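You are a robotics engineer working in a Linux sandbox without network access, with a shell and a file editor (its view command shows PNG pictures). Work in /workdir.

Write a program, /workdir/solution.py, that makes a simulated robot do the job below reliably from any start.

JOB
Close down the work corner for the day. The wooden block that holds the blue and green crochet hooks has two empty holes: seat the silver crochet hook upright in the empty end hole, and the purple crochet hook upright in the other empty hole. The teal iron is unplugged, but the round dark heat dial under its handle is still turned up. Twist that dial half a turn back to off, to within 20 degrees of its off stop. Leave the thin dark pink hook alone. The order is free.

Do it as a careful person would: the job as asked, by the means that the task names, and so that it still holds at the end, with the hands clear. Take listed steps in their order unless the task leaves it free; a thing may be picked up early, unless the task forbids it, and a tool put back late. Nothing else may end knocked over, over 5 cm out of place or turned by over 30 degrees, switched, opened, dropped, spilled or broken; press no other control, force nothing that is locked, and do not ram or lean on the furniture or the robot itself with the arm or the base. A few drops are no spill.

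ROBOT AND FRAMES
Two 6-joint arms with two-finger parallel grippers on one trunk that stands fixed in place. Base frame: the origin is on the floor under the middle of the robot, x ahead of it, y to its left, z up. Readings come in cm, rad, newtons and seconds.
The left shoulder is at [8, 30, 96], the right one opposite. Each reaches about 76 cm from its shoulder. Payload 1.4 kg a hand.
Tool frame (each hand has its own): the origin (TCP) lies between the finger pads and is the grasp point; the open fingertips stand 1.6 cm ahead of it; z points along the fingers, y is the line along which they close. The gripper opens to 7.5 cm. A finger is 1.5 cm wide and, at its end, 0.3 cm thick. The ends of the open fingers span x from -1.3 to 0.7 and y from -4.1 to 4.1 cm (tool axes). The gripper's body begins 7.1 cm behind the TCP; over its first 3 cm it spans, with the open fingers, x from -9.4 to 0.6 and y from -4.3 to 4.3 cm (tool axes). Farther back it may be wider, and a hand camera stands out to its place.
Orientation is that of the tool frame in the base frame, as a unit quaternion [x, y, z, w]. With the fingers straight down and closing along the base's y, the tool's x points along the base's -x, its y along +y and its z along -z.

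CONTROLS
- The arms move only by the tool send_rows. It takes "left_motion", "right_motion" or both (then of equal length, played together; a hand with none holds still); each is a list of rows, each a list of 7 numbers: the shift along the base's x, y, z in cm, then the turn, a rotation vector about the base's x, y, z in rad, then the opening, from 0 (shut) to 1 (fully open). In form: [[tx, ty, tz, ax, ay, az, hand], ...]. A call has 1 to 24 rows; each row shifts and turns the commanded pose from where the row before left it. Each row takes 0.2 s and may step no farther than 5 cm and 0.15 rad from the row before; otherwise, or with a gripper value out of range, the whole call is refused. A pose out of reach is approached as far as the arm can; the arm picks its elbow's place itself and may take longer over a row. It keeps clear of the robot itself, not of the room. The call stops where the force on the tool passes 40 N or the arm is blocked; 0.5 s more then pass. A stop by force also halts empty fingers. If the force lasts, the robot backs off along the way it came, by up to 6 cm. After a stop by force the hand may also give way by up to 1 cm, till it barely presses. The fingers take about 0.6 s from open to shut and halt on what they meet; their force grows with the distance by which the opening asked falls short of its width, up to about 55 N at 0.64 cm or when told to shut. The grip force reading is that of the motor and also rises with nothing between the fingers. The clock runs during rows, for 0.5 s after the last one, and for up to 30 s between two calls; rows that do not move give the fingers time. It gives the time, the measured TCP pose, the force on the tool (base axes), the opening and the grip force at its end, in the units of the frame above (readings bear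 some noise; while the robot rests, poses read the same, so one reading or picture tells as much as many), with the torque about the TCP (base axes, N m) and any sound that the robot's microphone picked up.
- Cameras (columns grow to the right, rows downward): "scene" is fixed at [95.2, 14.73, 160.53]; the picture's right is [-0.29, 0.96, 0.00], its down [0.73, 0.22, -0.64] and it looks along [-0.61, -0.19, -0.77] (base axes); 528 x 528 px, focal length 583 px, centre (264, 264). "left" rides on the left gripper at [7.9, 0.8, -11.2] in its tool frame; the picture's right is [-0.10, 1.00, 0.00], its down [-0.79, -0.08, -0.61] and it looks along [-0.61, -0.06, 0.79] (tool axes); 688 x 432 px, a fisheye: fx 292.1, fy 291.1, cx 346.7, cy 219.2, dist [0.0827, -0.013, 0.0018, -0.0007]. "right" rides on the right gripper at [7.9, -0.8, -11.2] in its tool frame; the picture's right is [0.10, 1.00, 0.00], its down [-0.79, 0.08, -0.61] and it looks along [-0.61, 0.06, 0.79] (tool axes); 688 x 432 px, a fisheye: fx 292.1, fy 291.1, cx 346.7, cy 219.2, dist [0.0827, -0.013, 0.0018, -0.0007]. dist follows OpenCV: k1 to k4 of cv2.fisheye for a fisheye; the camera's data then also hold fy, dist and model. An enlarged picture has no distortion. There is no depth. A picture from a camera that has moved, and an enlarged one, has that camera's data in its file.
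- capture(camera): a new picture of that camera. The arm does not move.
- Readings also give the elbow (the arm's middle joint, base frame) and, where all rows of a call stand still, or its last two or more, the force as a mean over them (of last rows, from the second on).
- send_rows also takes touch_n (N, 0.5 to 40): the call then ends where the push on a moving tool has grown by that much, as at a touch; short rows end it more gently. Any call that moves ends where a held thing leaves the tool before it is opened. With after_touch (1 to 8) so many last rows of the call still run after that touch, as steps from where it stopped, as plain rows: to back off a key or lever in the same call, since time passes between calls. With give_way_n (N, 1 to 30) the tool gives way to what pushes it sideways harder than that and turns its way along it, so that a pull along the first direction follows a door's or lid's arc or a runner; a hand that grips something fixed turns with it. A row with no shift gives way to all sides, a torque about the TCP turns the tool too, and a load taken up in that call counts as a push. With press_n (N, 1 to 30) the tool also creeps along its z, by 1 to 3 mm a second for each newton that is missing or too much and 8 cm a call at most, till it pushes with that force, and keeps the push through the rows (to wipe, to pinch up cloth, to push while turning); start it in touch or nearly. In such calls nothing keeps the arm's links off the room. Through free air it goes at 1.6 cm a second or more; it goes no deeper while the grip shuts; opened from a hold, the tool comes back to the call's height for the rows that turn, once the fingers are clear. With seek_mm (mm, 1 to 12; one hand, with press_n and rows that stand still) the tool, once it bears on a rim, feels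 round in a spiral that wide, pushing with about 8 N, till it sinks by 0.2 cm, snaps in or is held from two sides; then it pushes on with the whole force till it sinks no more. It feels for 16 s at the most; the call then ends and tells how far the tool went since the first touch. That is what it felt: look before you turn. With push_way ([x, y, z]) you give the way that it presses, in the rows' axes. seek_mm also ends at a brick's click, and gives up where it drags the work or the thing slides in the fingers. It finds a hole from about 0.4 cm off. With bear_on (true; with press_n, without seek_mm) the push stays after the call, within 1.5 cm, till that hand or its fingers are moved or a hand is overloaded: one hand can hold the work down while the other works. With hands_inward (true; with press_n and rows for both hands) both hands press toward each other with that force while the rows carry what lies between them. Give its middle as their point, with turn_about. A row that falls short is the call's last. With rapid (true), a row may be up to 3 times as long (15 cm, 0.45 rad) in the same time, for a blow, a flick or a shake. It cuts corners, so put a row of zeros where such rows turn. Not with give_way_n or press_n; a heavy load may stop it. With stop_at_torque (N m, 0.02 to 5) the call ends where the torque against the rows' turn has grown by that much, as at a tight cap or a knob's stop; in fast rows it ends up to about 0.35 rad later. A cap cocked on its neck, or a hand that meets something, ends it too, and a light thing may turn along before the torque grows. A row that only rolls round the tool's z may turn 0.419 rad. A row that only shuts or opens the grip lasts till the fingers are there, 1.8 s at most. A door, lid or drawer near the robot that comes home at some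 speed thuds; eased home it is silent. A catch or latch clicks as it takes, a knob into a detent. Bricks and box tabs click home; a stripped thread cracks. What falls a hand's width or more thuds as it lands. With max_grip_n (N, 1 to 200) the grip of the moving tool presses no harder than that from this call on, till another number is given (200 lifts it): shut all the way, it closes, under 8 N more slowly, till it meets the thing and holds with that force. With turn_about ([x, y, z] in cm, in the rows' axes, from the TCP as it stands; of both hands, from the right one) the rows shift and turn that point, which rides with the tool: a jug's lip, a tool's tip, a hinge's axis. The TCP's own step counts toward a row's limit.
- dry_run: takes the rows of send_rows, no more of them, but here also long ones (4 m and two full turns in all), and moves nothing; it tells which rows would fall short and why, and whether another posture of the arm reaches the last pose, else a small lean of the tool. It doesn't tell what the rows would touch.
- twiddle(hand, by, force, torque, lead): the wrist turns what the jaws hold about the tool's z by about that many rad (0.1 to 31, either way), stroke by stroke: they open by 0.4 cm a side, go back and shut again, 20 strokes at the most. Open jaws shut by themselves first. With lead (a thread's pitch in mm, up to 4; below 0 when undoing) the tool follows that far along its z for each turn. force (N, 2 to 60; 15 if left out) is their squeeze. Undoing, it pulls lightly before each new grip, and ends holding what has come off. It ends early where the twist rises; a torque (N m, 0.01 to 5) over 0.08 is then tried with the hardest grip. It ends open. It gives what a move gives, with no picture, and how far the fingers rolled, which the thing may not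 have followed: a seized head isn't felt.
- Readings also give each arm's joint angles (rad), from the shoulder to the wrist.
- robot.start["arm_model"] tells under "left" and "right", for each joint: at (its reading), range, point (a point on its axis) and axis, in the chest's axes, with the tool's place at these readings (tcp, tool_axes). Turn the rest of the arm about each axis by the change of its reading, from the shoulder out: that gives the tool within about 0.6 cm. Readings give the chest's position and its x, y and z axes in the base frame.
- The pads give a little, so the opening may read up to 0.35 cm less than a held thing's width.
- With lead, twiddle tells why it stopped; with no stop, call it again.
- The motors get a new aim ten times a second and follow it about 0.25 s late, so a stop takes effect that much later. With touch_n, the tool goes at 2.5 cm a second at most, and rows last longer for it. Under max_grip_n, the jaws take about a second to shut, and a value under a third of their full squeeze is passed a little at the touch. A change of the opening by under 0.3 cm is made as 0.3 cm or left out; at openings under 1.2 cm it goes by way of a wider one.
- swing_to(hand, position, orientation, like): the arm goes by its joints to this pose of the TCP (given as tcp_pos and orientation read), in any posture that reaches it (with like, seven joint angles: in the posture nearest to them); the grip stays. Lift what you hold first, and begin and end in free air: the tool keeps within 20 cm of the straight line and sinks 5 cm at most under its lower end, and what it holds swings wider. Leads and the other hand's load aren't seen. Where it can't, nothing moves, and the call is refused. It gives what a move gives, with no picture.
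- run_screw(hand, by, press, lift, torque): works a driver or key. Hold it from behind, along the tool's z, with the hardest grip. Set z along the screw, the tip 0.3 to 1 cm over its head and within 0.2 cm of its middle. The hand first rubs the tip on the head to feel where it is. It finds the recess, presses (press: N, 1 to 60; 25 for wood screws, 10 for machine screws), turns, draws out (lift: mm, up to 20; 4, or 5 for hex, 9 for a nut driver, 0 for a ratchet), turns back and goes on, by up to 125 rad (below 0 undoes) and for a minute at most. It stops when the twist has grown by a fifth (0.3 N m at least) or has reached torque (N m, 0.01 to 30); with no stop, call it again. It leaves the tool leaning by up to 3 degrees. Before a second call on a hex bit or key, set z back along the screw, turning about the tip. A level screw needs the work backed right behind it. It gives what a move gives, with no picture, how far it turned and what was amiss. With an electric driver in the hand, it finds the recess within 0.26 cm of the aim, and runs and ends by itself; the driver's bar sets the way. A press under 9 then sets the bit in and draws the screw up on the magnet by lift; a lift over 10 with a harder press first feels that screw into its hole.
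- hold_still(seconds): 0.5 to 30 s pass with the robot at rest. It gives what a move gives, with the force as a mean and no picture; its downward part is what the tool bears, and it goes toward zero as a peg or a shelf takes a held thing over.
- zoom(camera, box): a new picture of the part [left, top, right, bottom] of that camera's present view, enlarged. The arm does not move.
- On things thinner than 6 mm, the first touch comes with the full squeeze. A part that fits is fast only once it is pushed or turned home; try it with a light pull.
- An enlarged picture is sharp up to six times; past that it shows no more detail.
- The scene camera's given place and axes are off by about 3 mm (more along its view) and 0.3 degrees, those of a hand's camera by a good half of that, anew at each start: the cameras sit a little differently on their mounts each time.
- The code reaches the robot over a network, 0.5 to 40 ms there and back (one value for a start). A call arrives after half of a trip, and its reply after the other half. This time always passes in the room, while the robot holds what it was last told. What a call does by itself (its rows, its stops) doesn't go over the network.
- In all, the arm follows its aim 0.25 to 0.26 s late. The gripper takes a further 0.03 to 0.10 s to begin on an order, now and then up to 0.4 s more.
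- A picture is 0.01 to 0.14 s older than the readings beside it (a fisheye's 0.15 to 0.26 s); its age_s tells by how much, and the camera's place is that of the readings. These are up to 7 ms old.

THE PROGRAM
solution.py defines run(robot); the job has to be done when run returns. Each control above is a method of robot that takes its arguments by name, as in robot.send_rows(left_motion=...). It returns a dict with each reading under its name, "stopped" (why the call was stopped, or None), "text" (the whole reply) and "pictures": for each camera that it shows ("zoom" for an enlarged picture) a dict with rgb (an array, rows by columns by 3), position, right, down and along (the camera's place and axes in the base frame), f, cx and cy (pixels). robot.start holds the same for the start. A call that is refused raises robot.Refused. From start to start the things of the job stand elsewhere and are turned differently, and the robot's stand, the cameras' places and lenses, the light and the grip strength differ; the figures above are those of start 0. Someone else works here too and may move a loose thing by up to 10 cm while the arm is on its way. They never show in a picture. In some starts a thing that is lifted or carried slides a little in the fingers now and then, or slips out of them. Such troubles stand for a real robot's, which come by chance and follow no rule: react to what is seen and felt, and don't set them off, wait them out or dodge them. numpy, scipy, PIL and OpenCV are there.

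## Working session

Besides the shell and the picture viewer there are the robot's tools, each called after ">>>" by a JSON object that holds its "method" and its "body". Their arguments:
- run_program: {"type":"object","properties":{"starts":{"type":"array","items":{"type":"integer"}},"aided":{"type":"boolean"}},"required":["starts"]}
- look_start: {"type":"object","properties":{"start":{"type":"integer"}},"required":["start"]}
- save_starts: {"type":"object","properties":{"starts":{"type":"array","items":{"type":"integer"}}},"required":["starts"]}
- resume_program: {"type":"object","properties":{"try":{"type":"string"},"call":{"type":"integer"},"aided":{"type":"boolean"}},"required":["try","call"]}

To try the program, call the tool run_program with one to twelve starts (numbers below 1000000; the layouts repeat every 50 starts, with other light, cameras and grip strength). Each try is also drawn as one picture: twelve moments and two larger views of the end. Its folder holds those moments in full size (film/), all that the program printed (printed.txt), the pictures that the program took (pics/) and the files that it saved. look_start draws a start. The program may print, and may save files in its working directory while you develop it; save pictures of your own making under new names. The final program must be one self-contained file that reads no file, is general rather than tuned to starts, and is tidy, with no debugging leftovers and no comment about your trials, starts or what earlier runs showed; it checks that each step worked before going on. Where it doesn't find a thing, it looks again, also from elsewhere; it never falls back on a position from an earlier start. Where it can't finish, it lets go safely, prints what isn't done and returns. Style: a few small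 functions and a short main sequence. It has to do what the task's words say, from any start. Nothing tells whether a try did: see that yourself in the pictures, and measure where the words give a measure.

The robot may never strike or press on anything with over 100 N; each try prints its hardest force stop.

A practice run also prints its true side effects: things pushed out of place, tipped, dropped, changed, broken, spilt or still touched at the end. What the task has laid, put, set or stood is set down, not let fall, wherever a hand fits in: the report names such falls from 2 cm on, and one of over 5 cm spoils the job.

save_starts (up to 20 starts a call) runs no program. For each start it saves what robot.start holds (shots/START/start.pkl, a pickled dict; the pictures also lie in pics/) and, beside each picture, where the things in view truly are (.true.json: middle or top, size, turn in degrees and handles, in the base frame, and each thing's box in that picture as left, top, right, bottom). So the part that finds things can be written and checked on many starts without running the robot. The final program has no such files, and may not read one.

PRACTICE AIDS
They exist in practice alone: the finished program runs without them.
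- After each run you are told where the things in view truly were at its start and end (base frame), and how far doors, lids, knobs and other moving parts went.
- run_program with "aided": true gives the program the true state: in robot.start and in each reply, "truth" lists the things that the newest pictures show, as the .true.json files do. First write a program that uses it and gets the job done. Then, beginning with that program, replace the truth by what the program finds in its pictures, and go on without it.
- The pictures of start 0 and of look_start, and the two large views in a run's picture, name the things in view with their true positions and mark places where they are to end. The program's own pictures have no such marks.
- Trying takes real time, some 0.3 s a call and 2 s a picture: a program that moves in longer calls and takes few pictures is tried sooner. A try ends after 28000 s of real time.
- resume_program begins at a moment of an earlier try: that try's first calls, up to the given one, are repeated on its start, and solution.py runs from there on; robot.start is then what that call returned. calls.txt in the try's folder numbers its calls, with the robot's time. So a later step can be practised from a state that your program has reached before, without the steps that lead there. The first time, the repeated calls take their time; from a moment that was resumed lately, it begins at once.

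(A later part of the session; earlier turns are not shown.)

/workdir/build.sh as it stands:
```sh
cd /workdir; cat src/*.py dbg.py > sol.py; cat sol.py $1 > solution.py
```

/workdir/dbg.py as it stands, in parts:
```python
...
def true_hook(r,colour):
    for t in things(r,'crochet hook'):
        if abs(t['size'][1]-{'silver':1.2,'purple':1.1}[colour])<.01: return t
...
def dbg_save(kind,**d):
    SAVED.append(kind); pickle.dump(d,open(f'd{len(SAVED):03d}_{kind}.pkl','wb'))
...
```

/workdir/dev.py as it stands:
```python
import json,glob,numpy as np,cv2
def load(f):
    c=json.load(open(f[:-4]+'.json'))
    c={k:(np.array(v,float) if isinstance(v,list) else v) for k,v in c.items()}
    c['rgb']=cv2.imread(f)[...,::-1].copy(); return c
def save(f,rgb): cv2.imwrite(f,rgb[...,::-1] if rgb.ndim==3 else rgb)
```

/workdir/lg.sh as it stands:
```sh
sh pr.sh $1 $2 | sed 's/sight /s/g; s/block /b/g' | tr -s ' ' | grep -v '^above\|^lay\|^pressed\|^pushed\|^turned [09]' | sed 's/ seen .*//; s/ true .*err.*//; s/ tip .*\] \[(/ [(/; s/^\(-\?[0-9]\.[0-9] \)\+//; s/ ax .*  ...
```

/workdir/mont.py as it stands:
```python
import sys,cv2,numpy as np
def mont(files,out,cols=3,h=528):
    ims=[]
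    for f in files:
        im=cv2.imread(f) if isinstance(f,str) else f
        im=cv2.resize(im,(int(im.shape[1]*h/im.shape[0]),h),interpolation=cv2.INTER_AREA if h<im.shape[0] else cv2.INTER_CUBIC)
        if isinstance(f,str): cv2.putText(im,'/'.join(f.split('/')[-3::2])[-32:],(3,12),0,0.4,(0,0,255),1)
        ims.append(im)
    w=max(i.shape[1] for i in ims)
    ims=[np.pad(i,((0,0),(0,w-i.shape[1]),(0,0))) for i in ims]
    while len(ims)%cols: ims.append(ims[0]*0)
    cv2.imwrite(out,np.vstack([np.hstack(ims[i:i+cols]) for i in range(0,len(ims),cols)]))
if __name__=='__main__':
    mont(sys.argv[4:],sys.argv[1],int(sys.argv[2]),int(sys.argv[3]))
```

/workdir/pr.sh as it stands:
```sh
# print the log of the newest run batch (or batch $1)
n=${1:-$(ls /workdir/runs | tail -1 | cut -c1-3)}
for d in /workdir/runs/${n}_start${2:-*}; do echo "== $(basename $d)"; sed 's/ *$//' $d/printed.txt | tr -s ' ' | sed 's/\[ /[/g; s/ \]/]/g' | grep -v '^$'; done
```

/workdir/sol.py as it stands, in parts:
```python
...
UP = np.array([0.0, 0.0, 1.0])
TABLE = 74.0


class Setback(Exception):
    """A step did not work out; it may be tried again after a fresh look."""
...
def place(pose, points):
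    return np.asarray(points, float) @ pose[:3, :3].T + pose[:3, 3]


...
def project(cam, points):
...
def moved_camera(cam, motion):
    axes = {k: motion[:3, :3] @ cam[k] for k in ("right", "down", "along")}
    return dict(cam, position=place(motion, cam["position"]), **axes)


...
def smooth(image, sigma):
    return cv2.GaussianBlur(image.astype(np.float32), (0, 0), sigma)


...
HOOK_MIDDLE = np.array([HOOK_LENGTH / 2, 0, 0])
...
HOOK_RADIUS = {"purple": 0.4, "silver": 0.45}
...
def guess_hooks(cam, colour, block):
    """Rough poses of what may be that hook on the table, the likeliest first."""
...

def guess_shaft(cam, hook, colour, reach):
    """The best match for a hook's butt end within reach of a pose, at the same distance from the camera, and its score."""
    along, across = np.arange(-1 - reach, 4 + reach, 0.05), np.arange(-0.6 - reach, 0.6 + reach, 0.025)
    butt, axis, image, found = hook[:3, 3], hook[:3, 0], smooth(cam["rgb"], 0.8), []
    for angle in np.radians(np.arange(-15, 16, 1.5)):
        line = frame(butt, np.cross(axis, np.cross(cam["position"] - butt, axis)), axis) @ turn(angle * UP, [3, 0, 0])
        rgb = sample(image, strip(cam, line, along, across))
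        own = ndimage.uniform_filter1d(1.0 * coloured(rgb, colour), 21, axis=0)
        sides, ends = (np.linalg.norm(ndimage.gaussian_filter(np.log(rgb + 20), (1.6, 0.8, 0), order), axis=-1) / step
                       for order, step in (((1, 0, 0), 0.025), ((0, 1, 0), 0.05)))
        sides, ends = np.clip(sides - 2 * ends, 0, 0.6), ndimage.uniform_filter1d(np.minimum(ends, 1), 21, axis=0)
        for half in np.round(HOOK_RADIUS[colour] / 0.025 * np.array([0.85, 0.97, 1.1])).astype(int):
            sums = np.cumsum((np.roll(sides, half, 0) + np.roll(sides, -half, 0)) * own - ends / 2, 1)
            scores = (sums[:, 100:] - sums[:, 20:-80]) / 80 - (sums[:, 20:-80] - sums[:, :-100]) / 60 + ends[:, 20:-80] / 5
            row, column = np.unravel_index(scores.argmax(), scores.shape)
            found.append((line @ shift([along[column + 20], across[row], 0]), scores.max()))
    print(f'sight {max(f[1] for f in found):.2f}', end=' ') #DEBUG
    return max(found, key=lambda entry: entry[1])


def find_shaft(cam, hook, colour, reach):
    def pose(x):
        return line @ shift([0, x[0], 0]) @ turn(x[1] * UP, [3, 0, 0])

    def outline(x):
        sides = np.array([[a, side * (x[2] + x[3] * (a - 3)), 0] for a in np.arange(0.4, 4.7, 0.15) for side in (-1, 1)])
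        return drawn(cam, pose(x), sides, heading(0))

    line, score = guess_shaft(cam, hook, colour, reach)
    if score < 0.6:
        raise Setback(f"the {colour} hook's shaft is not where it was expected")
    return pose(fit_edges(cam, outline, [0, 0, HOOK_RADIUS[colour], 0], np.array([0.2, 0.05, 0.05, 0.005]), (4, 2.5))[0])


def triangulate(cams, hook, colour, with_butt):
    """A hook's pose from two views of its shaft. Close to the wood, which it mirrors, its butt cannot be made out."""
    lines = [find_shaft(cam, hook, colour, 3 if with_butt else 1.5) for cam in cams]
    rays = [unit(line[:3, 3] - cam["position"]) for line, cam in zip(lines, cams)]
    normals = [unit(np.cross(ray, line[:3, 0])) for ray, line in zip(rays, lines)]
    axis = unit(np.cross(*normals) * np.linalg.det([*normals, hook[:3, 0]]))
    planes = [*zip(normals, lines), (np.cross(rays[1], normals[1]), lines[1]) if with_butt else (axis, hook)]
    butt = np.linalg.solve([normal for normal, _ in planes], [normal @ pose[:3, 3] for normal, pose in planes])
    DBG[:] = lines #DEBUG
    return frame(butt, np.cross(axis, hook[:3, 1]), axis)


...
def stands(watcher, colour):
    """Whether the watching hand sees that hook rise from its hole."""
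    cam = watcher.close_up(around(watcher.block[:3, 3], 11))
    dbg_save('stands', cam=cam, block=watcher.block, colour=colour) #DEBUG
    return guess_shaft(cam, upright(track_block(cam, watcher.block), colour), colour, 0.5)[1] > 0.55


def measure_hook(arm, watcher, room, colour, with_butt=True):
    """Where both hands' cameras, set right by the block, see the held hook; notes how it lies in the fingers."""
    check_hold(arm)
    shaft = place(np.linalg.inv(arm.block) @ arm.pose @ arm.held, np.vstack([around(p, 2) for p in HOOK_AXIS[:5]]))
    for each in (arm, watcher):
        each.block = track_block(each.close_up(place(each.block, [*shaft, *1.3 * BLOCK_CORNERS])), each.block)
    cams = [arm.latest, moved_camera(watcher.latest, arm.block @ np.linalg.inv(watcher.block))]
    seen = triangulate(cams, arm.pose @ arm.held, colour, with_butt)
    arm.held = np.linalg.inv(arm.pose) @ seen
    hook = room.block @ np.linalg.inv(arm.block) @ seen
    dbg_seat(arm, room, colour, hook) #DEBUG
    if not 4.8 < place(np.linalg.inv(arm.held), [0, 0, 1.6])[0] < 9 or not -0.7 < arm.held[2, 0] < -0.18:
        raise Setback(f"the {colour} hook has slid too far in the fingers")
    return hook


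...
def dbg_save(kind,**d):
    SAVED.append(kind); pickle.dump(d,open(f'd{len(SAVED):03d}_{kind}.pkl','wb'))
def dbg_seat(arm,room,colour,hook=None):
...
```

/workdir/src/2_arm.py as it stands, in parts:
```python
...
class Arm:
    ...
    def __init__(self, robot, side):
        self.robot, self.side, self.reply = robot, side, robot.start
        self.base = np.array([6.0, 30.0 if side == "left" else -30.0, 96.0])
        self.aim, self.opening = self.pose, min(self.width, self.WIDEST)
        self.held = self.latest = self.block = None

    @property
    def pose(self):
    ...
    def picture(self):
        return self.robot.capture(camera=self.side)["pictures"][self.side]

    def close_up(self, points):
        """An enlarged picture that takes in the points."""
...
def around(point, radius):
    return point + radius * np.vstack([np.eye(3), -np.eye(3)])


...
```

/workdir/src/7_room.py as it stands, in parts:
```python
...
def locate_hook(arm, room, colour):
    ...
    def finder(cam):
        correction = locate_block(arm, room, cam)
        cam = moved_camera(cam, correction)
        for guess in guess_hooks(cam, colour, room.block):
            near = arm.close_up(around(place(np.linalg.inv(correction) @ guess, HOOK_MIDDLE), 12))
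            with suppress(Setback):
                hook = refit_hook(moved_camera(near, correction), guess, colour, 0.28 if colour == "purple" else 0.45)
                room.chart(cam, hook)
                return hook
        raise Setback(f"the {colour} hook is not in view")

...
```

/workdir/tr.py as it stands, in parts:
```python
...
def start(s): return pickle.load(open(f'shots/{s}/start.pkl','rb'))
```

>>> {"method": "run_program", "body": {"starts": [27,1,2,4,5], "aided": true}}

```text
start 27: the program ran to its end; ended at 272 s after 209 calls; force stops 0; side effects: none; picture: runs/022_start27/film.png
truly, at the start (base frame, cm): iron heat dial middle [43.0, -27.5, 81.9], turned to 180.0 degrees (shut 0.0, open 270.0); crochet hook middle [39.1, -1.0, 74.4], turned -29.0 degrees; fourth hook slot top [52.0, 4.0, 75.0], turned -90.0 degrees; crochet hook middle [42.0, 25.6, 74.4], turned 13.0 degrees; third hook slot top [52.0, 8.0, 75.0], turned -90.0 degrees; iron middle [43.0, -26.0, 81.6], turned -90.0 degrees; yarn scale tare button middle [33.4, 38.5, 75.9], slid to -0.0 (shut 0.0, open 0.2); crochet hook middle [52.0, 16.0, 82.5], turned 9.0 degrees; yarn scale middle [42.0, 44.0, 74.9], turned -90.0 degrees; crochet hook middle [51.5, 12.5, 82.4], turned 136.0 degrees; hook stand middle [52.0, 10.0, 76.7], turned -90.0 degrees; bead bowl middle [63.0, 26.0, 76.6], turned -90.0 degrees; granny square middle [65.0, 42.0, 74.3], its own corners [[57.1, 45.0, 74.3], [62.0, 34.1, 74.3], [72.9, 39.0, 74.3], [68.0, 49.9, 74.3]], 100% lying open; cotton lining middle [69.5, -30.4, 75.3], its own corners [[59.6, -19.7, 75.3], [58.5, -39.1, 75.3], [78.1, -40.4, 75.7], [79.3, -21.0, 75.3]], 100% lying open; felt pressing mat middle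 [69.0, -24.5, 74.6], turned -90.0 degrees; crochet hook middle [68.0, 8.0, 74.2], turned -90.0 degrees
truly, at the end (base frame, cm): iron heat dial middle [43.0, -27.5, 81.9], turned to 0.3 degrees (shut 0.0, open 270.0); crochet hook middle [52.1, 4.1, 82.5], turned -156.0 degrees; fourth hook slot top [52.0, 4.0, 75.0], turned -90.0 degrees; crochet hook middle [52.1, 8.5, 82.5], turned 77.0 degrees; third hook slot top [52.0, 8.0, 75.0], turned -90.0 degrees; iron middle [43.0, -26.0, 81.6], turned -90.0 degrees; crochet hook middle [51.4, 12.5, 82.4], turned 136.0 degrees; crochet hook middle [52.0, 16.0, 82.5], turned -114.0 degrees; yarn scale tare button middle [33.4, 38.5, 75.9], slid to -0.0 (shut 0.0, open 0.2); hook stand middle [52.0, 10.0, 76.7], turned -90.0 degrees; yarn scale middle [42.0, 44.0, 74.9], turned -90.0 degrees
truly, parts that move: iron heat dial turns from 0 (shut) to 270 (open) degrees: 180 at the start, -0 to 180 on the way, 0.3 at the end; yarn scale tare button slides from 0 (shut) to 2 (open) mm: -0 at the start, -0 to -0 on the way, -0 at the end

start 1: the program ran to its end; ended at 343 s after 264 calls; force stops 0; side effects: none; picture: runs/022_start1/film.png
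truly, at the start (base frame, cm): iron heat dial middle [48.0, -27.5, 81.9], turned to 180.0 degrees (shut 0.0, open 270.0); crochet hook middle [34.3, 7.3, 74.4], turned 100.0 degrees; fourth hook slot top [57.0, 4.0, 75.0], turned -90.0 degrees; crochet hook middle [45.1, 17.9, 74.4], turned -70.0 degrees; third hook slot top [57.0, 8.0, 75.0], turned -90.0 degrees; iron middle [48.0, -26.0, 81.6], turned -90.0 degrees; yarn scale tare button middle [38.4, 38.5, 75.9], slid to -0.0 (shut 0.0, open 0.2); yarn scale middle [47.0, 44.0, 74.9], turned -90.0 degrees; crochet hook middle [57.0, 16.0, 82.5], turned 9.0 degrees; crochet hook middle [56.5, 12.5, 82.4], turned 136.0 degrees; hook stand middle [57.0, 10.0, 76.7], turned -90.0 degrees; bead bowl middle [68.0, 26.0, 76.6], turned -90.0 degrees; granny square middle [70.0, 42.0, 74.3], its own corners [[62.1, 45.0, 74.3], [67.0, 34.1, 74.3], [77.9, 39.0, 74.3], [73.0, 49.9, 74.3]], 100% lying open; cotton lining middle [74.5, -30.4, 75.3], its own corners [[64.6, -19.7, 75.3], [63.5, -39.1, 75.3], [83.1, -40.4, 75.7], [84.3, -21.0, 75.3]], 100% lying open; felt pressing mat middle [74.0, -24.5, 74.6], turned -90.0 degrees; crochet hook middle [73.0, 8.0, 74.2], turned -90.0 degrees
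truly, at the end (base frame, cm): iron heat dial middle [48.1, -27.5, 81.9], turned to 0.4 degrees (shut 0.0, open 270.0); crochet hook middle [57.1, 4.2, 82.5], turned 123.0 degrees; fourth hook slot top [57.0, 4.0, 75.0], turned -90.0 degrees; crochet hook middle [57.2, 8.0, 82.5], turned 54.0 degrees; third hook slot top [57.0, 8.0, 75.0], turned -90.0 degrees; iron middle [48.1, -26.0, 81.6], turned -90.0 degrees; crochet hook middle [56.5, 12.5, 82.4], turned 136.0 degrees; crochet hook middle [57.0, 16.0, 82.5], turned -107.0 degrees; yarn scale tare button middle [38.4, 38.5, 75.9], slid to -0.0 (shut 0.0, open 0.2); hook stand middle [57.0, 10.0, 76.7], turned -90.0 degrees
truly, parts that move: iron heat dial turns from 0 (shut) to 270 (open) degrees: 180 at the start, -0 to 180 on the way, 0.4 at the end; yarn scale tare button slides from 0 (shut) to 2 (open) mm: -0 at the start, -0 to -0 on the way, -0 at the end

start 2: the program ran to its end; ended at 755 s after 559 calls; force stops 0; side effects: none; picture: runs/022_start2/film.png
truly, at the start (base frame, cm): iron heat dial middle [43.0, -22.5, 81.9], turned to 180.0 degrees (shut 0.0, open 270.0); crochet hook middle [33.4, 10.7, 74.4], turned 155.0 degrees; fourth hook slot top [52.0, 9.0, 75.0], turned -90.0 degrees; crochet hook middle [47.5, 34.0, 74.4], turned -6.0 degrees; third hook slot top [52.0, 13.0, 75.0], turned -90.0 degrees; iron middle [43.0, -21.0, 81.6], turned -90.0 degrees; crochet hook middle [52.0, 21.0, 82.5], turned 9.0 degrees; crochet hook middle [51.5, 17.5, 82.4], turned 136.0 degrees; yarn scale tare button middle [33.4, 43.5, 75.9], slid to -0.0 (shut 0.0, open 0.2); hook stand middle [52.0, 15.0, 76.7], turned -90.0 degrees; yarn scale middle [42.0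, 49.0, 74.9], turned -90.0 degrees; bead bowl middle [63.0, 31.0, 76.6], turned -90.0 degrees; cotton lining middle [69.5, -25.4, 75.3], its own corners [[59.6, -14.7, 75.3], [58.5, -34.1, 75.3], [78.1, -35.4, 75.7], [79.3, -16.0, 75.3]], 100% lying open; granny square middle [65.0, 47.0, 74.3], its own corners [[57.1, 50.0, 74.3], [62.0, 39.1, 74.3], [72.9, 44.0, 74.3], [68.0, 54.9, 74.3]], 100% lying open; felt pressing mat middle [69.0, -19.5, 74.6], turned -90.0 degrees; crochet hook middle [68.0, 13.0, 74.2], turned -90.0 degrees
truly, at the end (base frame, cm): iron heat dial middle [43.0, -22.5, 81.9], turned to 0.1 degrees (shut 0.0, open 270.0); crochet hook middle [51.9, 9.1, 82.5], turned -130.0 degrees; fourth hook slot top [52.0, 9.0, 75.0], turned -90.0 degrees; crochet hook middle [52.4, 13.5, 82.5], turned 58.0 degrees; third hook slot top [52.0, 13.0, 75.0], turned -90.0 degrees; iron middle [43.0, -21.0, 81.6], turned -90.0 degrees; crochet hook middle [51.5, 17.5, 82.4], turned 136.0 degrees; crochet hook middle [52.0, 21.0, 82.5], turned -93.0 degrees; hook stand middle [52.0, 15.0, 76.7], turned -90.0 degrees; yarn scale tare button middle [33.4, 43.5, 75.9], slid to -0.0 (shut 0.0, open 0.2)
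truly, parts that move: iron heat dial turns from 0 (shut) to 270 (open) degrees: 180 at the start, -0 to 180 on the way, 0.1 at the end; yarn scale tare button slides from 0 (shut) to 2 (open) mm: -0 at the start, -0 to -0 on the way, -0 at the end

start 4: the program ran to its end; ended at 284 s after 213 calls; force stops 0; side effects: none; picture: runs/022_start4/film.png
truly, at the start (base frame, cm): iron heat dial middle [48.0, -22.5, 81.9], turned to 180.0 degrees (shut 0.0, open 270.0); crochet hook middle [37.7, 9.1, 74.4], turned -66.0 degrees; fourth hook slot top [57.0, 9.0, 75.0], turned -90.0 degrees; crochet hook middle [47.9, 33.1, 74.4], turned -157.0 degrees; third hook slot top [57.0, 13.0, 75.0], turned -90.0 degrees; iron middle [48.0, -21.0, 81.6], turned -90.0 degrees; yarn scale tare button middle [38.4, 43.5, 75.9], slid to -0.0 (shut 0.0, open 0.2); crochet hook middle [57.0, 21.0, 82.5], turned 9.0 degrees; crochet hook middle [56.5, 17.5, 82.4], turned 136.0 degrees; yarn scale middle [47.0, 49.0, 74.9], turned -90.0 degrees; hook stand middle [57.0, 15.0, 76.7], turned -90.0 degrees; bead bowl middle [68.0, 31.0, 76.6], turned -90.0 degrees; cotton lining middle [74.5, -25.4, 75.3], its own corners [[64.6, -14.7, 75.3], [63.5, -34.1, 75.3], [83.1, -35.4, 75.7], [84.3, -16.0, 75.3]], 100% lying open; granny square middle [70.0, 47.0, 74.3], its own corners [[62.1, 50.0, 74.3], [67.0, 39.1, 74.3], [77.9, 44.0, 74.3], [73.0, 54.9, 74.3]], 100% lying open; felt pressing mat middle [74.0, -19.5, 74.6], turned -90.0 degrees; crochet hook middle [73.0, 13.0, 74.2], turned -90.0 degrees
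truly, at the end (base frame, cm): iron heat dial middle [48.2, -22.5, 81.9], turned to 0.3 degrees (shut 0.0, open 270.0); crochet hook middle [56.9, 9.0, 82.5], turned -158.0 degrees; fourth hook slot top [57.0, 9.0, 75.0], turned -90.0 degrees; crochet hook middle [56.9, 13.0, 82.5], turned 54.0 degrees; third hook slot top [57.0, 13.0, 75.0], turned -90.0 degrees; iron middle [48.2, -21.0, 81.6], turned -90.0 degrees; crochet hook middle [56.5, 17.5, 82.4], turned 136.0 degrees; crochet hook middle [57.0, 21.0, 82.5], turned -114.0 degrees; hook stand middle [57.0, 15.0, 76.7], turned -90.0 degrees; yarn scale tare button middle [38.4, 43.5, 75.9], slid to -0.0 (shut 0.0, open 0.2)
truly, parts that move: iron heat dial turns from 0 (shut) to 270 (open) degrees: 180 at the start, -0 to 180 on the way, 0.3 at the end; yarn scale tare button slides from 0 (shut) to 2 (open) mm: -0 at the start, -0 to -0 on the way, -0 at the end

start 5: the program ran to its end; ended at 332 s after 261 calls; force stops 0; side effects: none; picture: runs/022_start5/film.png
truly, at the start (base frame, cm): iron heat dial middle [48.0, -27.5, 81.9], turned to 180.0 degrees (shut 0.0, open 270.0); crochet hook middle [38.4, 5.8, 74.4], turned 153.0 degrees; fourth hook slot top [57.0, 4.0, 75.0], turned -90.0 degrees; crochet hook middle [50.4, 23.6, 74.4], turned 104.0 degrees; third hook slot top [57.0, 8.0, 75.0], turned -90.0 degrees; iron middle [48.0, -26.0, 81.6], turned -90.0 degrees; yarn scale tare button middle [38.4, 38.5, 75.9], slid to -0.0 (shut 0.0, open 0.2); yarn scale middle [47.0, 44.0, 74.9], turned -90.0 degrees; crochet hook middle [57.0, 16.0, 82.5], turned 9.0 degrees; crochet hook middle [56.5, 12.5, 82.4], turned 136.0 degrees; hook stand middle [57.0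, 10.0, 76.7], turned -90.0 degrees; bead bowl middle [68.0, 26.0, 76.6], turned -90.0 degrees; granny square middle [70.0, 42.0, 74.3], its own corners [[62.1, 45.0, 74.3], [67.0, 34.1, 74.3], [77.9, 39.0, 74.3], [73.0, 49.9, 74.3]], 100% lying open; cotton lining middle [74.5, -30.4, 75.3], its own corners [[64.6, -19.7, 75.3], [63.5, -39.1, 75.3], [83.1, -40.4, 75.7], [84.3, -21.0, 75.3]], 100% lying open; felt pressing mat middle [74.0, -24.5, 74.6], turned -90.0 degrees; crochet hook middle [73.0, 8.0, 74.2], turned -90.0 degrees
truly, at the end (base frame, cm): iron heat dial middle [48.2, -27.5, 81.9], turned to 0.6 degrees (shut 0.0, open 270.0); crochet hook middle [56.9, 4.1, 82.5], turned 107.0 degrees; fourth hook slot top [57.0, 4.0, 75.0], turned -90.0 degrees; crochet hook middle [56.8, 8.2, 82.5], turned 55.0 degrees; third hook slot top [57.0, 8.0, 75.0], turned -90.0 degrees; iron middle [48.2, -26.0, 81.6], turned -89.0 degrees; crochet hook middle [56.5, 12.5, 82.4], turned 136.0 degrees; crochet hook middle [57.0, 16.0, 82.5], turned -140.0 degrees; yarn scale tare button middle [38.4, 38.5, 75.9], slid to -0.0 (shut 0.0, open 0.2); hook stand middle [57.0, 10.0, 76.7], turned -90.0 degrees
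truly, parts that move: iron heat dial turns from 0 (shut) to 270 (open) degrees: 180 at the start, -0 to 180 on the way, 0.6 at the end; yarn scale tare button slides from 0 (shut) to 2 (open) mm: -0 at the start, -0 to -0 on the way, -0 at the end
```

```bash
cd /workdir && cat > ev.sh <<'EOF'
# only the unusual lines
sh pr.sh $1 $2 | grep -o '^==.*\|seating the.*\|turning the.*\|NOT DONE.*\|MOVED [^t]*\|TIGHT.*\|LOOKOUT.*\|Error.*\|sight [0-9.]* empty.*\|sight [0-9.]*$' | cut -c1-220 | sed 's/seating the //' | tr '\n' '|' | sed 's/==/\n==/g'; echo
EOF
sh ev.sh
```

```text
== 022_start1|MOVED purple [45.1, 17.9, 74.4] [47.0, 23.5, 74.4] |purple hook: the purple hook has moved|sight 0.21 empty? False|sight 0.29 empty? False|sight 0.94|
== 022_start2|MOVED purple [47.5, 34.0, 74.4] [42.1, 35.4, 74.4] |sight 0.20 empty? False|LOOKOUT the silver hook is not in view|LOOKOUT the silver hook is not in view|sight 0.26 empty? False|silver hook: the silver hook has slid too far in the fingers|sight 0.26 empty? False|silver hook: the silver hook has slid too far in the fingers|sight 0.26 empty? False|silver hook: the silver hook has slid too far in the fingers|sight 0.25 empty? False|silver hook: the silver hook has slid too far in the fingers|sight 0.24 empty? False|silver hook: the silver hook has slid too far in the fingers|sight 0.25 empty? False|silver hook: the silver hook's shaft is not where it was expected|LOOKOUT the block is not where it was expected|LOOKOUT the silver hook is not in view|sight 0.28 empty? False|sight 0.98|
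== 022_start27|sight 0.20 empty? False|sight 0.26 empty? False|sight 0.99|
== 022_start4|sight 0.19 empty? False|sight 0.25 empty? False|sight 1.00|
== 022_start5|sight 0.20 empty? False|sight 0.19 empty? False|sight 0.98|
```

```bash
cd /workdir && cp solution.py keep_022.py; sh pr.sh 022 2 | sed 's/sight /s/g; s/block /b/g' | grep -v '^above\|^pressed\|^pushed\|^turned\|sunk\|empty' | sed 's/ seen .*//; s/ true .*err/ err/' | cut -c1-190
```

```text
== 022_start2
b0.96 purple [0.72] fit 0.40 awk 1.02
move 0.0 [0. 0. -1.] 7
fit 0.38
MOVED purple [47.5, 34.0, 74.4] [42.1, 35.4, 74.4] tcp [47.12 34.42 80.16] 3.0
between 0.19 13 lifted [47.49 34.39 77.49] -10 w 0.7 ([42.0, 35.0, 77.4], -7.0, 1)
b0.93 purple [0.77] fit 0.45 awk 0.0
fit 0.39
between 0.65 15 lifted [36.5 29.92 77.93] -90 w 0.67 ([36.4, 30.0, 77.9], -88.0, 1)
b0.92 b0.95 s0.77 s1.32 butt [-11.03 2.23 2.95] ax [0.03 0.] grip [6.08 -0.1 -0.06] err [-0.02 -0.19 0.2]
b0.98 b0.96 s1.08 s1.36 butt [-0.01 -0.91 2.58] ax [-0.01 0.02] grip [6. -0.13 0.02] err [0.07 -0.05 0.13]
b0.99 b0.95 s1.06 s1.33 butt [-0.15 -0.04 2.17] ax [0.01 -0.] grip [6.01 -0.14 0.01] err [0.04 -0.08 0.12]
b0.90 b0.95 s0.77 s1.11 butt [0.04 0.11 0.75] ax [0. -0.] grip [6.01 -0.11 0.04] err [0.05 -0. 0.2]
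b0.93 b0.94 s0.81 s1.10 butt [0.04 0.12 0.74] ax [0. -0.] grip [6.01 -0.14 0.05] err [0.06 0.01 0.19]
b0.91 b0.93 s0.84 s1.13 butt [-0.06 0.01 0.72] ax [-0. 0.] grip [6.01 -0.14 0.02] err [0.03 0.02 0.17]
true [-0.2 -0.1 3.] [52.0, 15.0, 76.7] -90.0
b0.94 s0.84 b0.88 silver [0.56, 0.46, 0.43, 0.43] fit 0.43 fit 0.27 fit 0.35 fit 0.40 LOOKOUT the silver hook is not in view
b0.95 silver [0.66, 0.42, 0.22, 0.2] fit 0.43 fit 0.32 fit 0.28 fit 0.26 LOOKOUT the silver hook is not in view
b0.74 silver [0.5, 0.53, 0.44, 0.37] fit 0.47 awk inf
move 0.0 [0. 0. -1.] 7
fit 0.45
between 0.41 43 lifted [33.44 10.09 77.71] 152 w 0.78 ([33.1, 10.8, 77.6], 154.0, 0)
b0.93 silver [0.63, 0.49, 0.41, 0.41] fit 0.65 awk 0.0
fit 0.62
between 0.70 46 lifted [38.71 22.55 77.98] 82 w 0.78 ([39.0, 22.7, 78.0], 85.0, 2)
b0.90 b0.95 s0.80 s1.26 butt [-11.84 -1.82 4.86] ax [0.02 0.03] grip [4.59 3.86 0.47] err [-0.36 -4.01 2.1]
seating the silver hook: the silver hook has slid too far in the fingers
b0.94 silver [0.67, 0.46, 0.42, 0.42] fit 0.65 awk 0.0
fit 0.65
between 0.63 48 lifted [32.93 16.22 78.15] 72 w 0.76 ([33.2, 16.6, 78.1], 75.0, 2)
b0.94 b0.94 s0.85 s1.26 butt [-11.5 -1.69 5.12] ax [0.02 0.03] grip [4.65 3.91 0.55] err [-0.43 -3.91 1.97]
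seating the silver hook: the silver hook has slid too far in the fingers
b0.94 silver [0.64, 0.51, 0.43, 0.3] fit 0.65 awk 0.0
fit 0.66
between 0.60 48 lifted [32.61 16.45 78.12] 73 w 0.81 ([32.9, 16.8, 78.1], 75.0, 2)
b0.91 b0.95 s0.83 s1.29 butt [-11.65 -1.9 4.96] ax [0.03 0.04] grip [4.61 3.81 0.63] err [-0.42 -3.81 2.]
seating the silver hook: the silver hook has slid too far in the fingers
b0.95 silver [0.62, 0.42, 0.23, 0.14] fit 0.65 awk 0.0
fit 0.67
between 0.45 46 lifted [32.72 16.1 78.24] 72 w 0.84 ([32.9, 16.6, 78.2], 74.0, 3)
b0.93 b0.94 s0.87 s1.25 butt [-11.97 -1.21 4.96] ax [0.04 0.02] grip [4.68 3.76 0.49] err [-0.35 -3.71 1.91]
seating the silver hook: the silver hook has slid too far in the fingers
b0.96 silver [0.62, 0.41, 0.25, 0.17] fit 0.65 awk 0.0
fit 0.67
between 0.52 47 lifted [32.48 16.27 78.32] 73 w 0.78 ([32.7, 16.9, 78.3], 76.0, 2)
b0.95 b0.96 s0.84 s1.27 butt [-12. -1.38 5.18] ax [0.01 0.03] grip [4.62 3.79 0.46] err [-0.35 -3.7 1.83]
seating the silver hook: the silver hook has slid too far in the fingers
b0.96 silver [0.69, 0.59, 0.19, 0.14] fit 0.64 awk 0.0
fit 0.66
between 0.42 46 lifted [32.34 16.28 78.47] 73 w 0.76 ([32.7, 17.0, 78.4], 75.0, 2)
b0.95 b0.94 s0.82 s1.28 butt [-11.72 2.03 3.79] ax [0.03 -0.05] grip [6. 0.58 0.08] err [-0.1 -0.61 0.13]
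b0.98 b0.92 s1.12 s1.43 butt [-0.34 -0.58 2.63] ax [0. 0.09] grip [5.86 -0.22 0.17] err [0.06 0.09 0.14]
b0.97 b0.91 s0.97 s1.37 butt [0.3 0.34 2.41] ax [-0.01 -0.] grip [5.96 -0.18 0.12] err [0.12 0.14 0.16]
b0.33 b0.93 b0.91 s0.70 s1.24 butt [-0.61 -1.23 0.88] ax [0.04 0.1] grip [5.91 0.5 -0.04] err [-0.19 -0.42 0.28]
b0.52 b0.81 b0.93 s0.64 s0.92 butt [-0.45 -1.22 0.25] ax [-0.12 -0.26] grip [5.52 3.39 -0.74] err [-1.42 -3.53 -0.62]
b0.26 b0.93 b0.91 s0.55 seating the silver hook: the silver hook's shaft is not where it was expected
b0.50 LOOKOUT the bis not where it was expected
b0.93 silver [0.47, 0.35, 0.26, 0.19] fit 0.23 fit 0.25 fit 0.26 fit 0.30 LOOKOUT the silver hook is not in view
b0.95 silver [0.68, 0.5, 0.42, 0.42] fit 0.65 awk 0.0
fit 0.65
between 0.62 48 lifted [33.24 17.06 78.61] 82 w 0.76 ([33.4, 17.5, 78.6], 85.0, 1)
b0.92 b0.96 s0.67 s1.27 butt [-11.91 0.81 3.83] ax [0.03 0.04] grip [5.85 0.78 0.03] err [-0.15 -0.98 0.67]
b0.97 b0.90 s0.96 s1.43 butt [-0.14 0.1 2.07] ax [-0.01 -0.] grip [6.3 -0.13 0.06] err [0.07 0.06 0.12]
b0.98 b0.88 s0.75 s1.27 butt [0.12 0.14 0.83] ax [0. 0.] grip [6.3 -0.13 0.05] err [0.03 0.05 0.18]
b0.96 b0.90 s0.72 s1.29 butt [-0.03 -0.1 0.75] ax [-0. 0.01] grip [6.3 -0.13 0.08] err [0.06 0.05 0.1]
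true [-0.1 0. 3.] [52.0, 15.0, 76.7] -90.0
b0.90 s0.98
```

```bash
cd /workdir && cat > t16.py <<'EOF'
from sol import *
import glob,sys
from mont import mont
ims=[]
fs=sorted(glob.glob('runs/022_start2/d*_shaft.pkl'))
for f in [fs[i] for i in (0,6,15)]:
    cams,hook,colour,wb=pickle.load(open(f,'rb'))['args']; cam=cams[0]
    line,_=guess_shaft(cam,hook,colour,3 if wb else 1.5)
    im=cam['rgb'][...,::-1].copy(); r=HOOK_RADIUS[colour]+.1
    p=project(cam,place(line,[[4,r,0],[0,r,0],[0,-r,0],[4,-r,0]])); cv2.polylines(im,[np.round(p*16).astype(np.int32)],False,(0,0,255),1,cv2.LINE_AA,4); ims.append(im); print(cam['f'])
mont(ims,'my/a.png',3,530)
EOF
python3 t16.py
```

```text
sight 0.77 582.6
sight 0.80 522.7
sight 0.64 160.4
```

View /workdir/my/a.png

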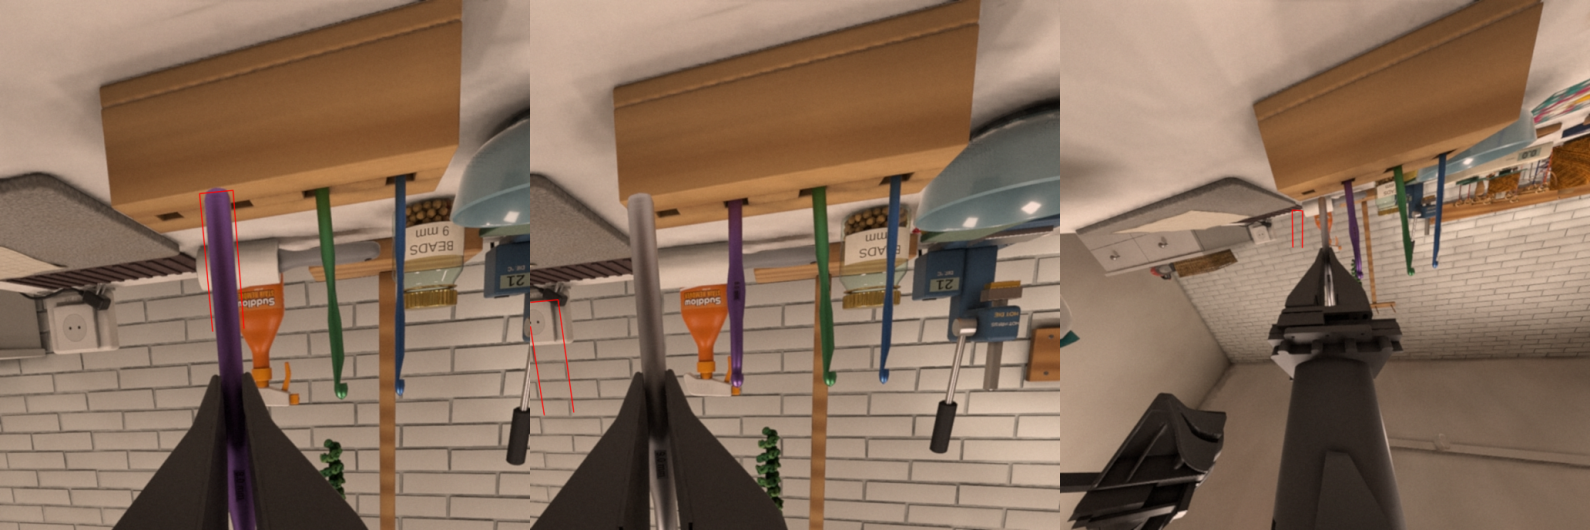

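```bash
cd /workdir && python3 - <<'EOF'
from sol import *
from dev import load
import glob,json
def white(rgb):
    rgb=smooth(rgb,2).reshape(-1,3); rgb=rgb[rgb.max(1)<245]; low=rgb.min(1)
    return np.median(rgb[low>=np.percentile(low,80)],0)
W=[]
for s in range(35):
    st=pickle.load(open(f'shots/{s}/start.pkl','rb'))
    W.append([white(st['pictures'][k]['rgb']) for k in ('left','right')])
W=np.array(W); 
for i in (0,1):
    for n,v in (('r/g',W[:,i,0]/W[:,i,1]),('g/b',W[:,i,1]/W[:,i,2]),('g',W[:,i,1])): print(i,n,np.percentile(v,[0,10,50,90,100]),v.argmin(),v.argmax())
print(W[2])
for f in sorted(glob.glob('runs/022_start2/pics/*left.png'))[:6]: print(white(load(f)['rgb']),end='')
print()
for f in sorted(glob.glob('runs/022_start2/d*_shaft.pkl'))[:3]: print([white(c['rgb']) for c in pickle.load(open(f,'rb'))['args'][0]])
print(json.load(open(sorted(glob.glob('runs/022_start2/pics/*zoom.json'))[0])).keys())
EOF
```

```text
0 r/g [0.98 1.   1.03 1.08 1.15] 28 2
0 g/b [1.02 1.03 1.05 1.08 1.11] 10 2
0 g [184.05 196.7  213.34 228.3  236.12] 2 17
1 r/g [0.95 1.01 1.04 1.08 1.15] 22 19
1 g/b [1.01 1.04 1.07 1.09 1.13] 22 10
1 g [175.07 194.59 212.98 220.64 225.65] 25 27
[[211.36 184.05 165.83]
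 [224.82 220.79 214.1 ]]
[211.36 184.05 165.83][230.52 201.11 181.12][233.5  203.68 182.86][231.93 202.24 180.59][227.32 198.72 179.44][229.07 199.99 180.23]
[array([179.02, 154.26, 136.22], dtype=float32), array([205.47, 201.34, 194.05], dtype=float32)]
[array([206.73, 180.31, 158.4 ], dtype=float32), array([201.02, 196.17, 188.44], dtype=float32)]
[array([192.87, 168.16, 147.17], dtype=float32), array([209.59, 204.52, 196.46], dtype=float32)]
dict_keys(['position', 'right', 'down', 'along', 'f', 'cx', 'cy', 'age_s'])
```

```bash
cd /workdir && grep -n "def close_up" -A12 src/2_arm.py; python3 - <<'EOF'
from sol import *
import glob
st=pickle.load(open('shots/2/start.pkl','rb')); print({k:(v if k!='rgb' else v.shape) for k,v in st['pictures']['left'].items()})
for s in (1,2,4,5,27):
    print(s,[round(pickle.load(open(f,'rb'))['args'][0][0]['f']) for f in sorted(glob.glob(f'runs/022_start{s}/d*_shaft.pkl'))], pickle.load(open(f'shots/{s}/start.pkl','rb'))['pictures']['left']['rgb'].shape)
EOF
```

```text
136:    def close_up(self, points):
137-        """An enlarged picture that takes in the points."""
138-        cam = self.camera(self.pose)
139-        size = np.array(cam["rgb"].shape[1::-1])
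140-        pixels = np.clip(project(cam, points), 0, size)
141-        half = np.clip(np.ptp(pixels, axis=0).max(), 115, size.min()) / 2
142-        middle = np.clip((pixels.min(0) + pixels.max(0)) / 2, half, size - half)
143-        box = [float(v) for v in (*(middle - half), *(middle + half))]
144-        self.latest = self.robot.zoom(camera=self.side, box=box)["pictures"]["zoom"]
145-        return self.latest
146-
147-
148-def around(point, radius):
{'position': array([31.97, 30.7 , 99.79]), 'right': array([0.11, 0.99, 0.01]), 'down': array([ 0.78, -0.09,  0.61]), 'along': array([ 0.61, -0.06, -0.79]), 'f': 292.1, 'cx': 346.7, 'cy': 219.2, 'fy': 291.1, 'dist': array([ 0.08, -0.01,  0.  , -0.  ]), 'model': 'fisheye', 'age_s': 0.235, 'rgb': (432, 688, 3)}
1 [585, 291, 293, 520, 160, 160, 160, 160, 160, 160, 160] (432, 688, 3)
2 [583, 288, 294, 290, 292, 290, 523, 516, 513, 478, 478, 532, 160, 160, 160, 160, 160, 500, 160, 160, 160] (432, 688, 3)
4 [586, 292, 293, 291, 291, 493, 160, 160, 160] (432, 688, 3)
5 [591, 307, 292, 293, 291, 527, 160, 160, 160, 160, 160, 160] (432, 688, 3)
27 [561, 297, 293, 291, 524, 160, 160, 160, 160, 160] (432, 688, 3)
```

```bash
cd /workdir && python3 - <<'EOF'
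p='src/2_arm.py'; s=open(p).read()
s=s.replace('''        return self.robot.capture(camera=self.side)["pictures"][self.side]
''','''        """A wide picture of the table, by whose top this and all later pictures are cleared of their colour cast."""
        cam = self.robot.capture(camera=self.side)["pictures"][self.side]
        rgb = smooth(cam["rgb"], 2).reshape(-1, 3)
        rgb = rgb[rgb.max(1) < 245]
        self.gains = TABLE_COLOUR / np.median(rgb[rgb.min(1) >= np.percentile(rgb.min(1), 88)], axis=0)
        return dict(cam, rgb=np.float32(cam["rgb"] * self.gains))
''')
s=s.replace("115, size.min()) / 2","115, 290) / 2")
s=s.replace('''        self.latest = self.robot.zoom(camera=self.side, box=box)["pictures"]["zoom"]
''','''        cam = self.robot.zoom(camera=self.side, box=box)["pictures"]["zoom"]
        self.latest = dict(cam, rgb=np.float32(cam["rgb"] * self.gains))
''')
s=s.replace("        self.held = self.latest = self.block = None\n","        self.held = self.latest = self.block = None\n        self.gains = 1.0\n")
open(p,'w').write(s)
p='src/1_geometry.py'; s=open(p).read()
s=s.replace("TABLE = 74.0\n","TABLE = 74.0\nTABLE_COLOUR = np.array([228.0, 220.0, 209.0])\n")
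open(p,'w').write(s)
p='src/6_hooks.py'; s=open(p).read()
s=s.replace('''def guess_shaft(cam, hook, colour, reach):
    """The best match for a hook's butt end within reach of a pose, at the same distance from the camera, and its score."""
    along, across = np.arange(-1 - reach, 4 + reach, 0.05), np.arange(-0.6 - reach, 0.6 + reach, 0.025)''','''def guess_shaft(cam, hook, colour, lengthwise, sideways):
    """The best match for a hook's butt end that near a pose, at the same distance from the camera, and its score."""
    along, across = np.arange(-1 - lengthwise, 4 + lengthwise, 0.05), np.arange(-0.55 - sideways, 0.55 + sideways, 0.025)''')
s=s.replace("for angle in np.radians(np.arange(-15, 16, 1.5)):","for angle in np.linspace(-1, 1, 21) * min(sideways / 5, 0.3):")
s=s.replace("def find_shaft(cam, hook, colour, reach):","def find_shaft(cam, hook, colour, *reach):").replace("guess_shaft(cam, hook, colour, reach)\n","guess_shaft(cam, hook, colour, *reach)\n")
s=s.replace('''    lines = [find_shaft(cam, hook, colour, 3 if with_butt else 1.5) for cam in cams]''','''    lines = [find_shaft(cam, hook, colour, 3 if with_butt else 1.5, sideways) for cam, sideways in zip(cams, (0.4, 2))]''')
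s=s.replace('''"""A hook's pose from two views of its shaft. Close to the wood, which it mirrors, its butt cannot be made out."""''','''"""A held hook's pose from its own hand's view and a side view. Near the wood, which it mirrors, its butt is unclear."""''')
open(p,'w').write(s)
p='src/9_seat.py'; s=open(p).read()
s=s.replace("colour, 0.5)[1]","colour, 0.5, 0.7)[1]")
s=s.replace('''    arm.held = np.linalg.inv(arm.pose) @ seen
''','''    along, *off_axis = place(np.linalg.inv(seen) @ arm.pose, [0, 0, 1.6])
    if abs(off_axis[0]) > 0.5 or abs(off_axis[1]) > 1.8:
        print('off', along, off_axis) #DEBUG
        raise Setback(f"the {colour} hook is not seen between the fingers")
    arm.held = np.linalg.inv(arm.pose) @ seen
''').replace("4.8 < place(np.linalg.inv(arm.held), [0, 0, 1.6])[0] < 9","4.8 < along < 9")
open(p,'w').write(s)
EOF
sed -i 's/^    SAVED.append(kind); pickle.dump(d,/    SAVED.append(kind); pickle.dump(shrink(d),/' dbg.py; cat >> dbg.py <<'EOF'
def shrink(d):
    if isinstance(d,dict): return {k:(np.clip(v+.5,0,255).astype(np.uint8) if k=='rgb' else shrink(v)) for k,v in d.items()}
    if isinstance(d,(list,tuple)): return [shrink(v) for v in d]
    return d
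EOF
sh build.sh; cat > t17.py <<'EOF'
import sol
from sol import *
from dev import load
import glob,sys
for s in (1,2,4,5,27):
    cam=load(sorted(glob.glob(f'runs/022_start{s}/pics/*left.png'))[1]); rgb=smooth(cam['rgb'],2).reshape(-1,3); rgb=rgb[rgb.max(1)<245]
    g=TABLE_COLOUR / np.median(rgb[rgb.min(1) >= np.percentile(rgb.min(1), 88)], axis=0); print(s,g,end=' ')
    sol.print=lambda *a,**k:0
    for f in sorted(glob.glob(f'runs/022_start{s}/d*_shaft.pkl')):
        cams,hook,colour,wb=pickle.load(open(f,'rb'))['args']; cam=dict(cams[0],rgb=np.float32(cams[0]['rgb']*g))
        print(colour[0],round(guess_shaft(cam,hook,colour,3,.4)[1],2),end=' ')
    print()
EOF
python3 t17.py; df -h /workdir | tail -1; du -sh runs
```

```text
1 [1.07 1.05 1.05] p 1.4 p 1.43 p 1.29 s 1.21 s 1.12 s 1.13 s 1.12 s 1.14 s 1.13 s 1.2 s 1.13 
2 [0.97 1.08 1.13] p 1.35 p 1.33 p 1.36 p 1.22 p 1.25 p 1.24 s 1.14 s 1.26 s 1.15 s 1.29 s 1.26 s 1.3 s 1.33 s 1.26 s 1.18 s 0.57 s 0.29 s 1.12 s 0.77 s 1.06 s 1.07 
4 [0.97 1.01 1.05] p 1.37 p 1.38 p 1.27 p 1.25 p 1.26 s 1.27 s 1.35 s 1.26 s 1.18 
5 [0.99 0.94 0.91] p 1.4 p 1.46 p 1.41 p 1.29 p 1.3 s 1.4 s 1.18 s 1.32 s 1.32 s 1.22 s 1.27 s 1.26 
27 [0.95 0.94 0.93] p 1.36 p 1.35 p 1.24 p 1.23 s 1.22 s 1.23 s 1.08 s 1.11 s 1.2 s 1.14 
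/dev/vda        252G  3.1G   79G   4% /
1.6G	runs
```

```bash
cd /workdir && python3 - <<'EOF'
p='src/7_room.py'; s=open(p).read()
s=s.replace('''        for guess in guess_hooks(cam, colour, room.block):
''','''        if colour == 'silver': dbg_cands(arm, room, cam, correction, colour) #DEBUG
        for guess in guess_hooks(cam, colour, room.block):
''')
open(p,'w').write(s)
EOF
cat >> dbg.py <<'EOF'
def dbg_cands(arm,room,cam,correction,colour):
    t=true_hook(arm.reply,colour)
    if not t: return
    for guess in guess_hooks(cam,colour,room.block):
        near=moved_camera(arm.close_up(around(place(np.linalg.inv(correction)@guess,HOOK_MIDDLE),12)),correction)
        dbg_save('cand',cam=near,guess=guess,true=t,block=room.block)
    print()
EOF
sh build.sh; python3 -c "import solution"; rm -rf runs/00* runs/010* runs/01[2-7]*
```

```text
(no output)
```

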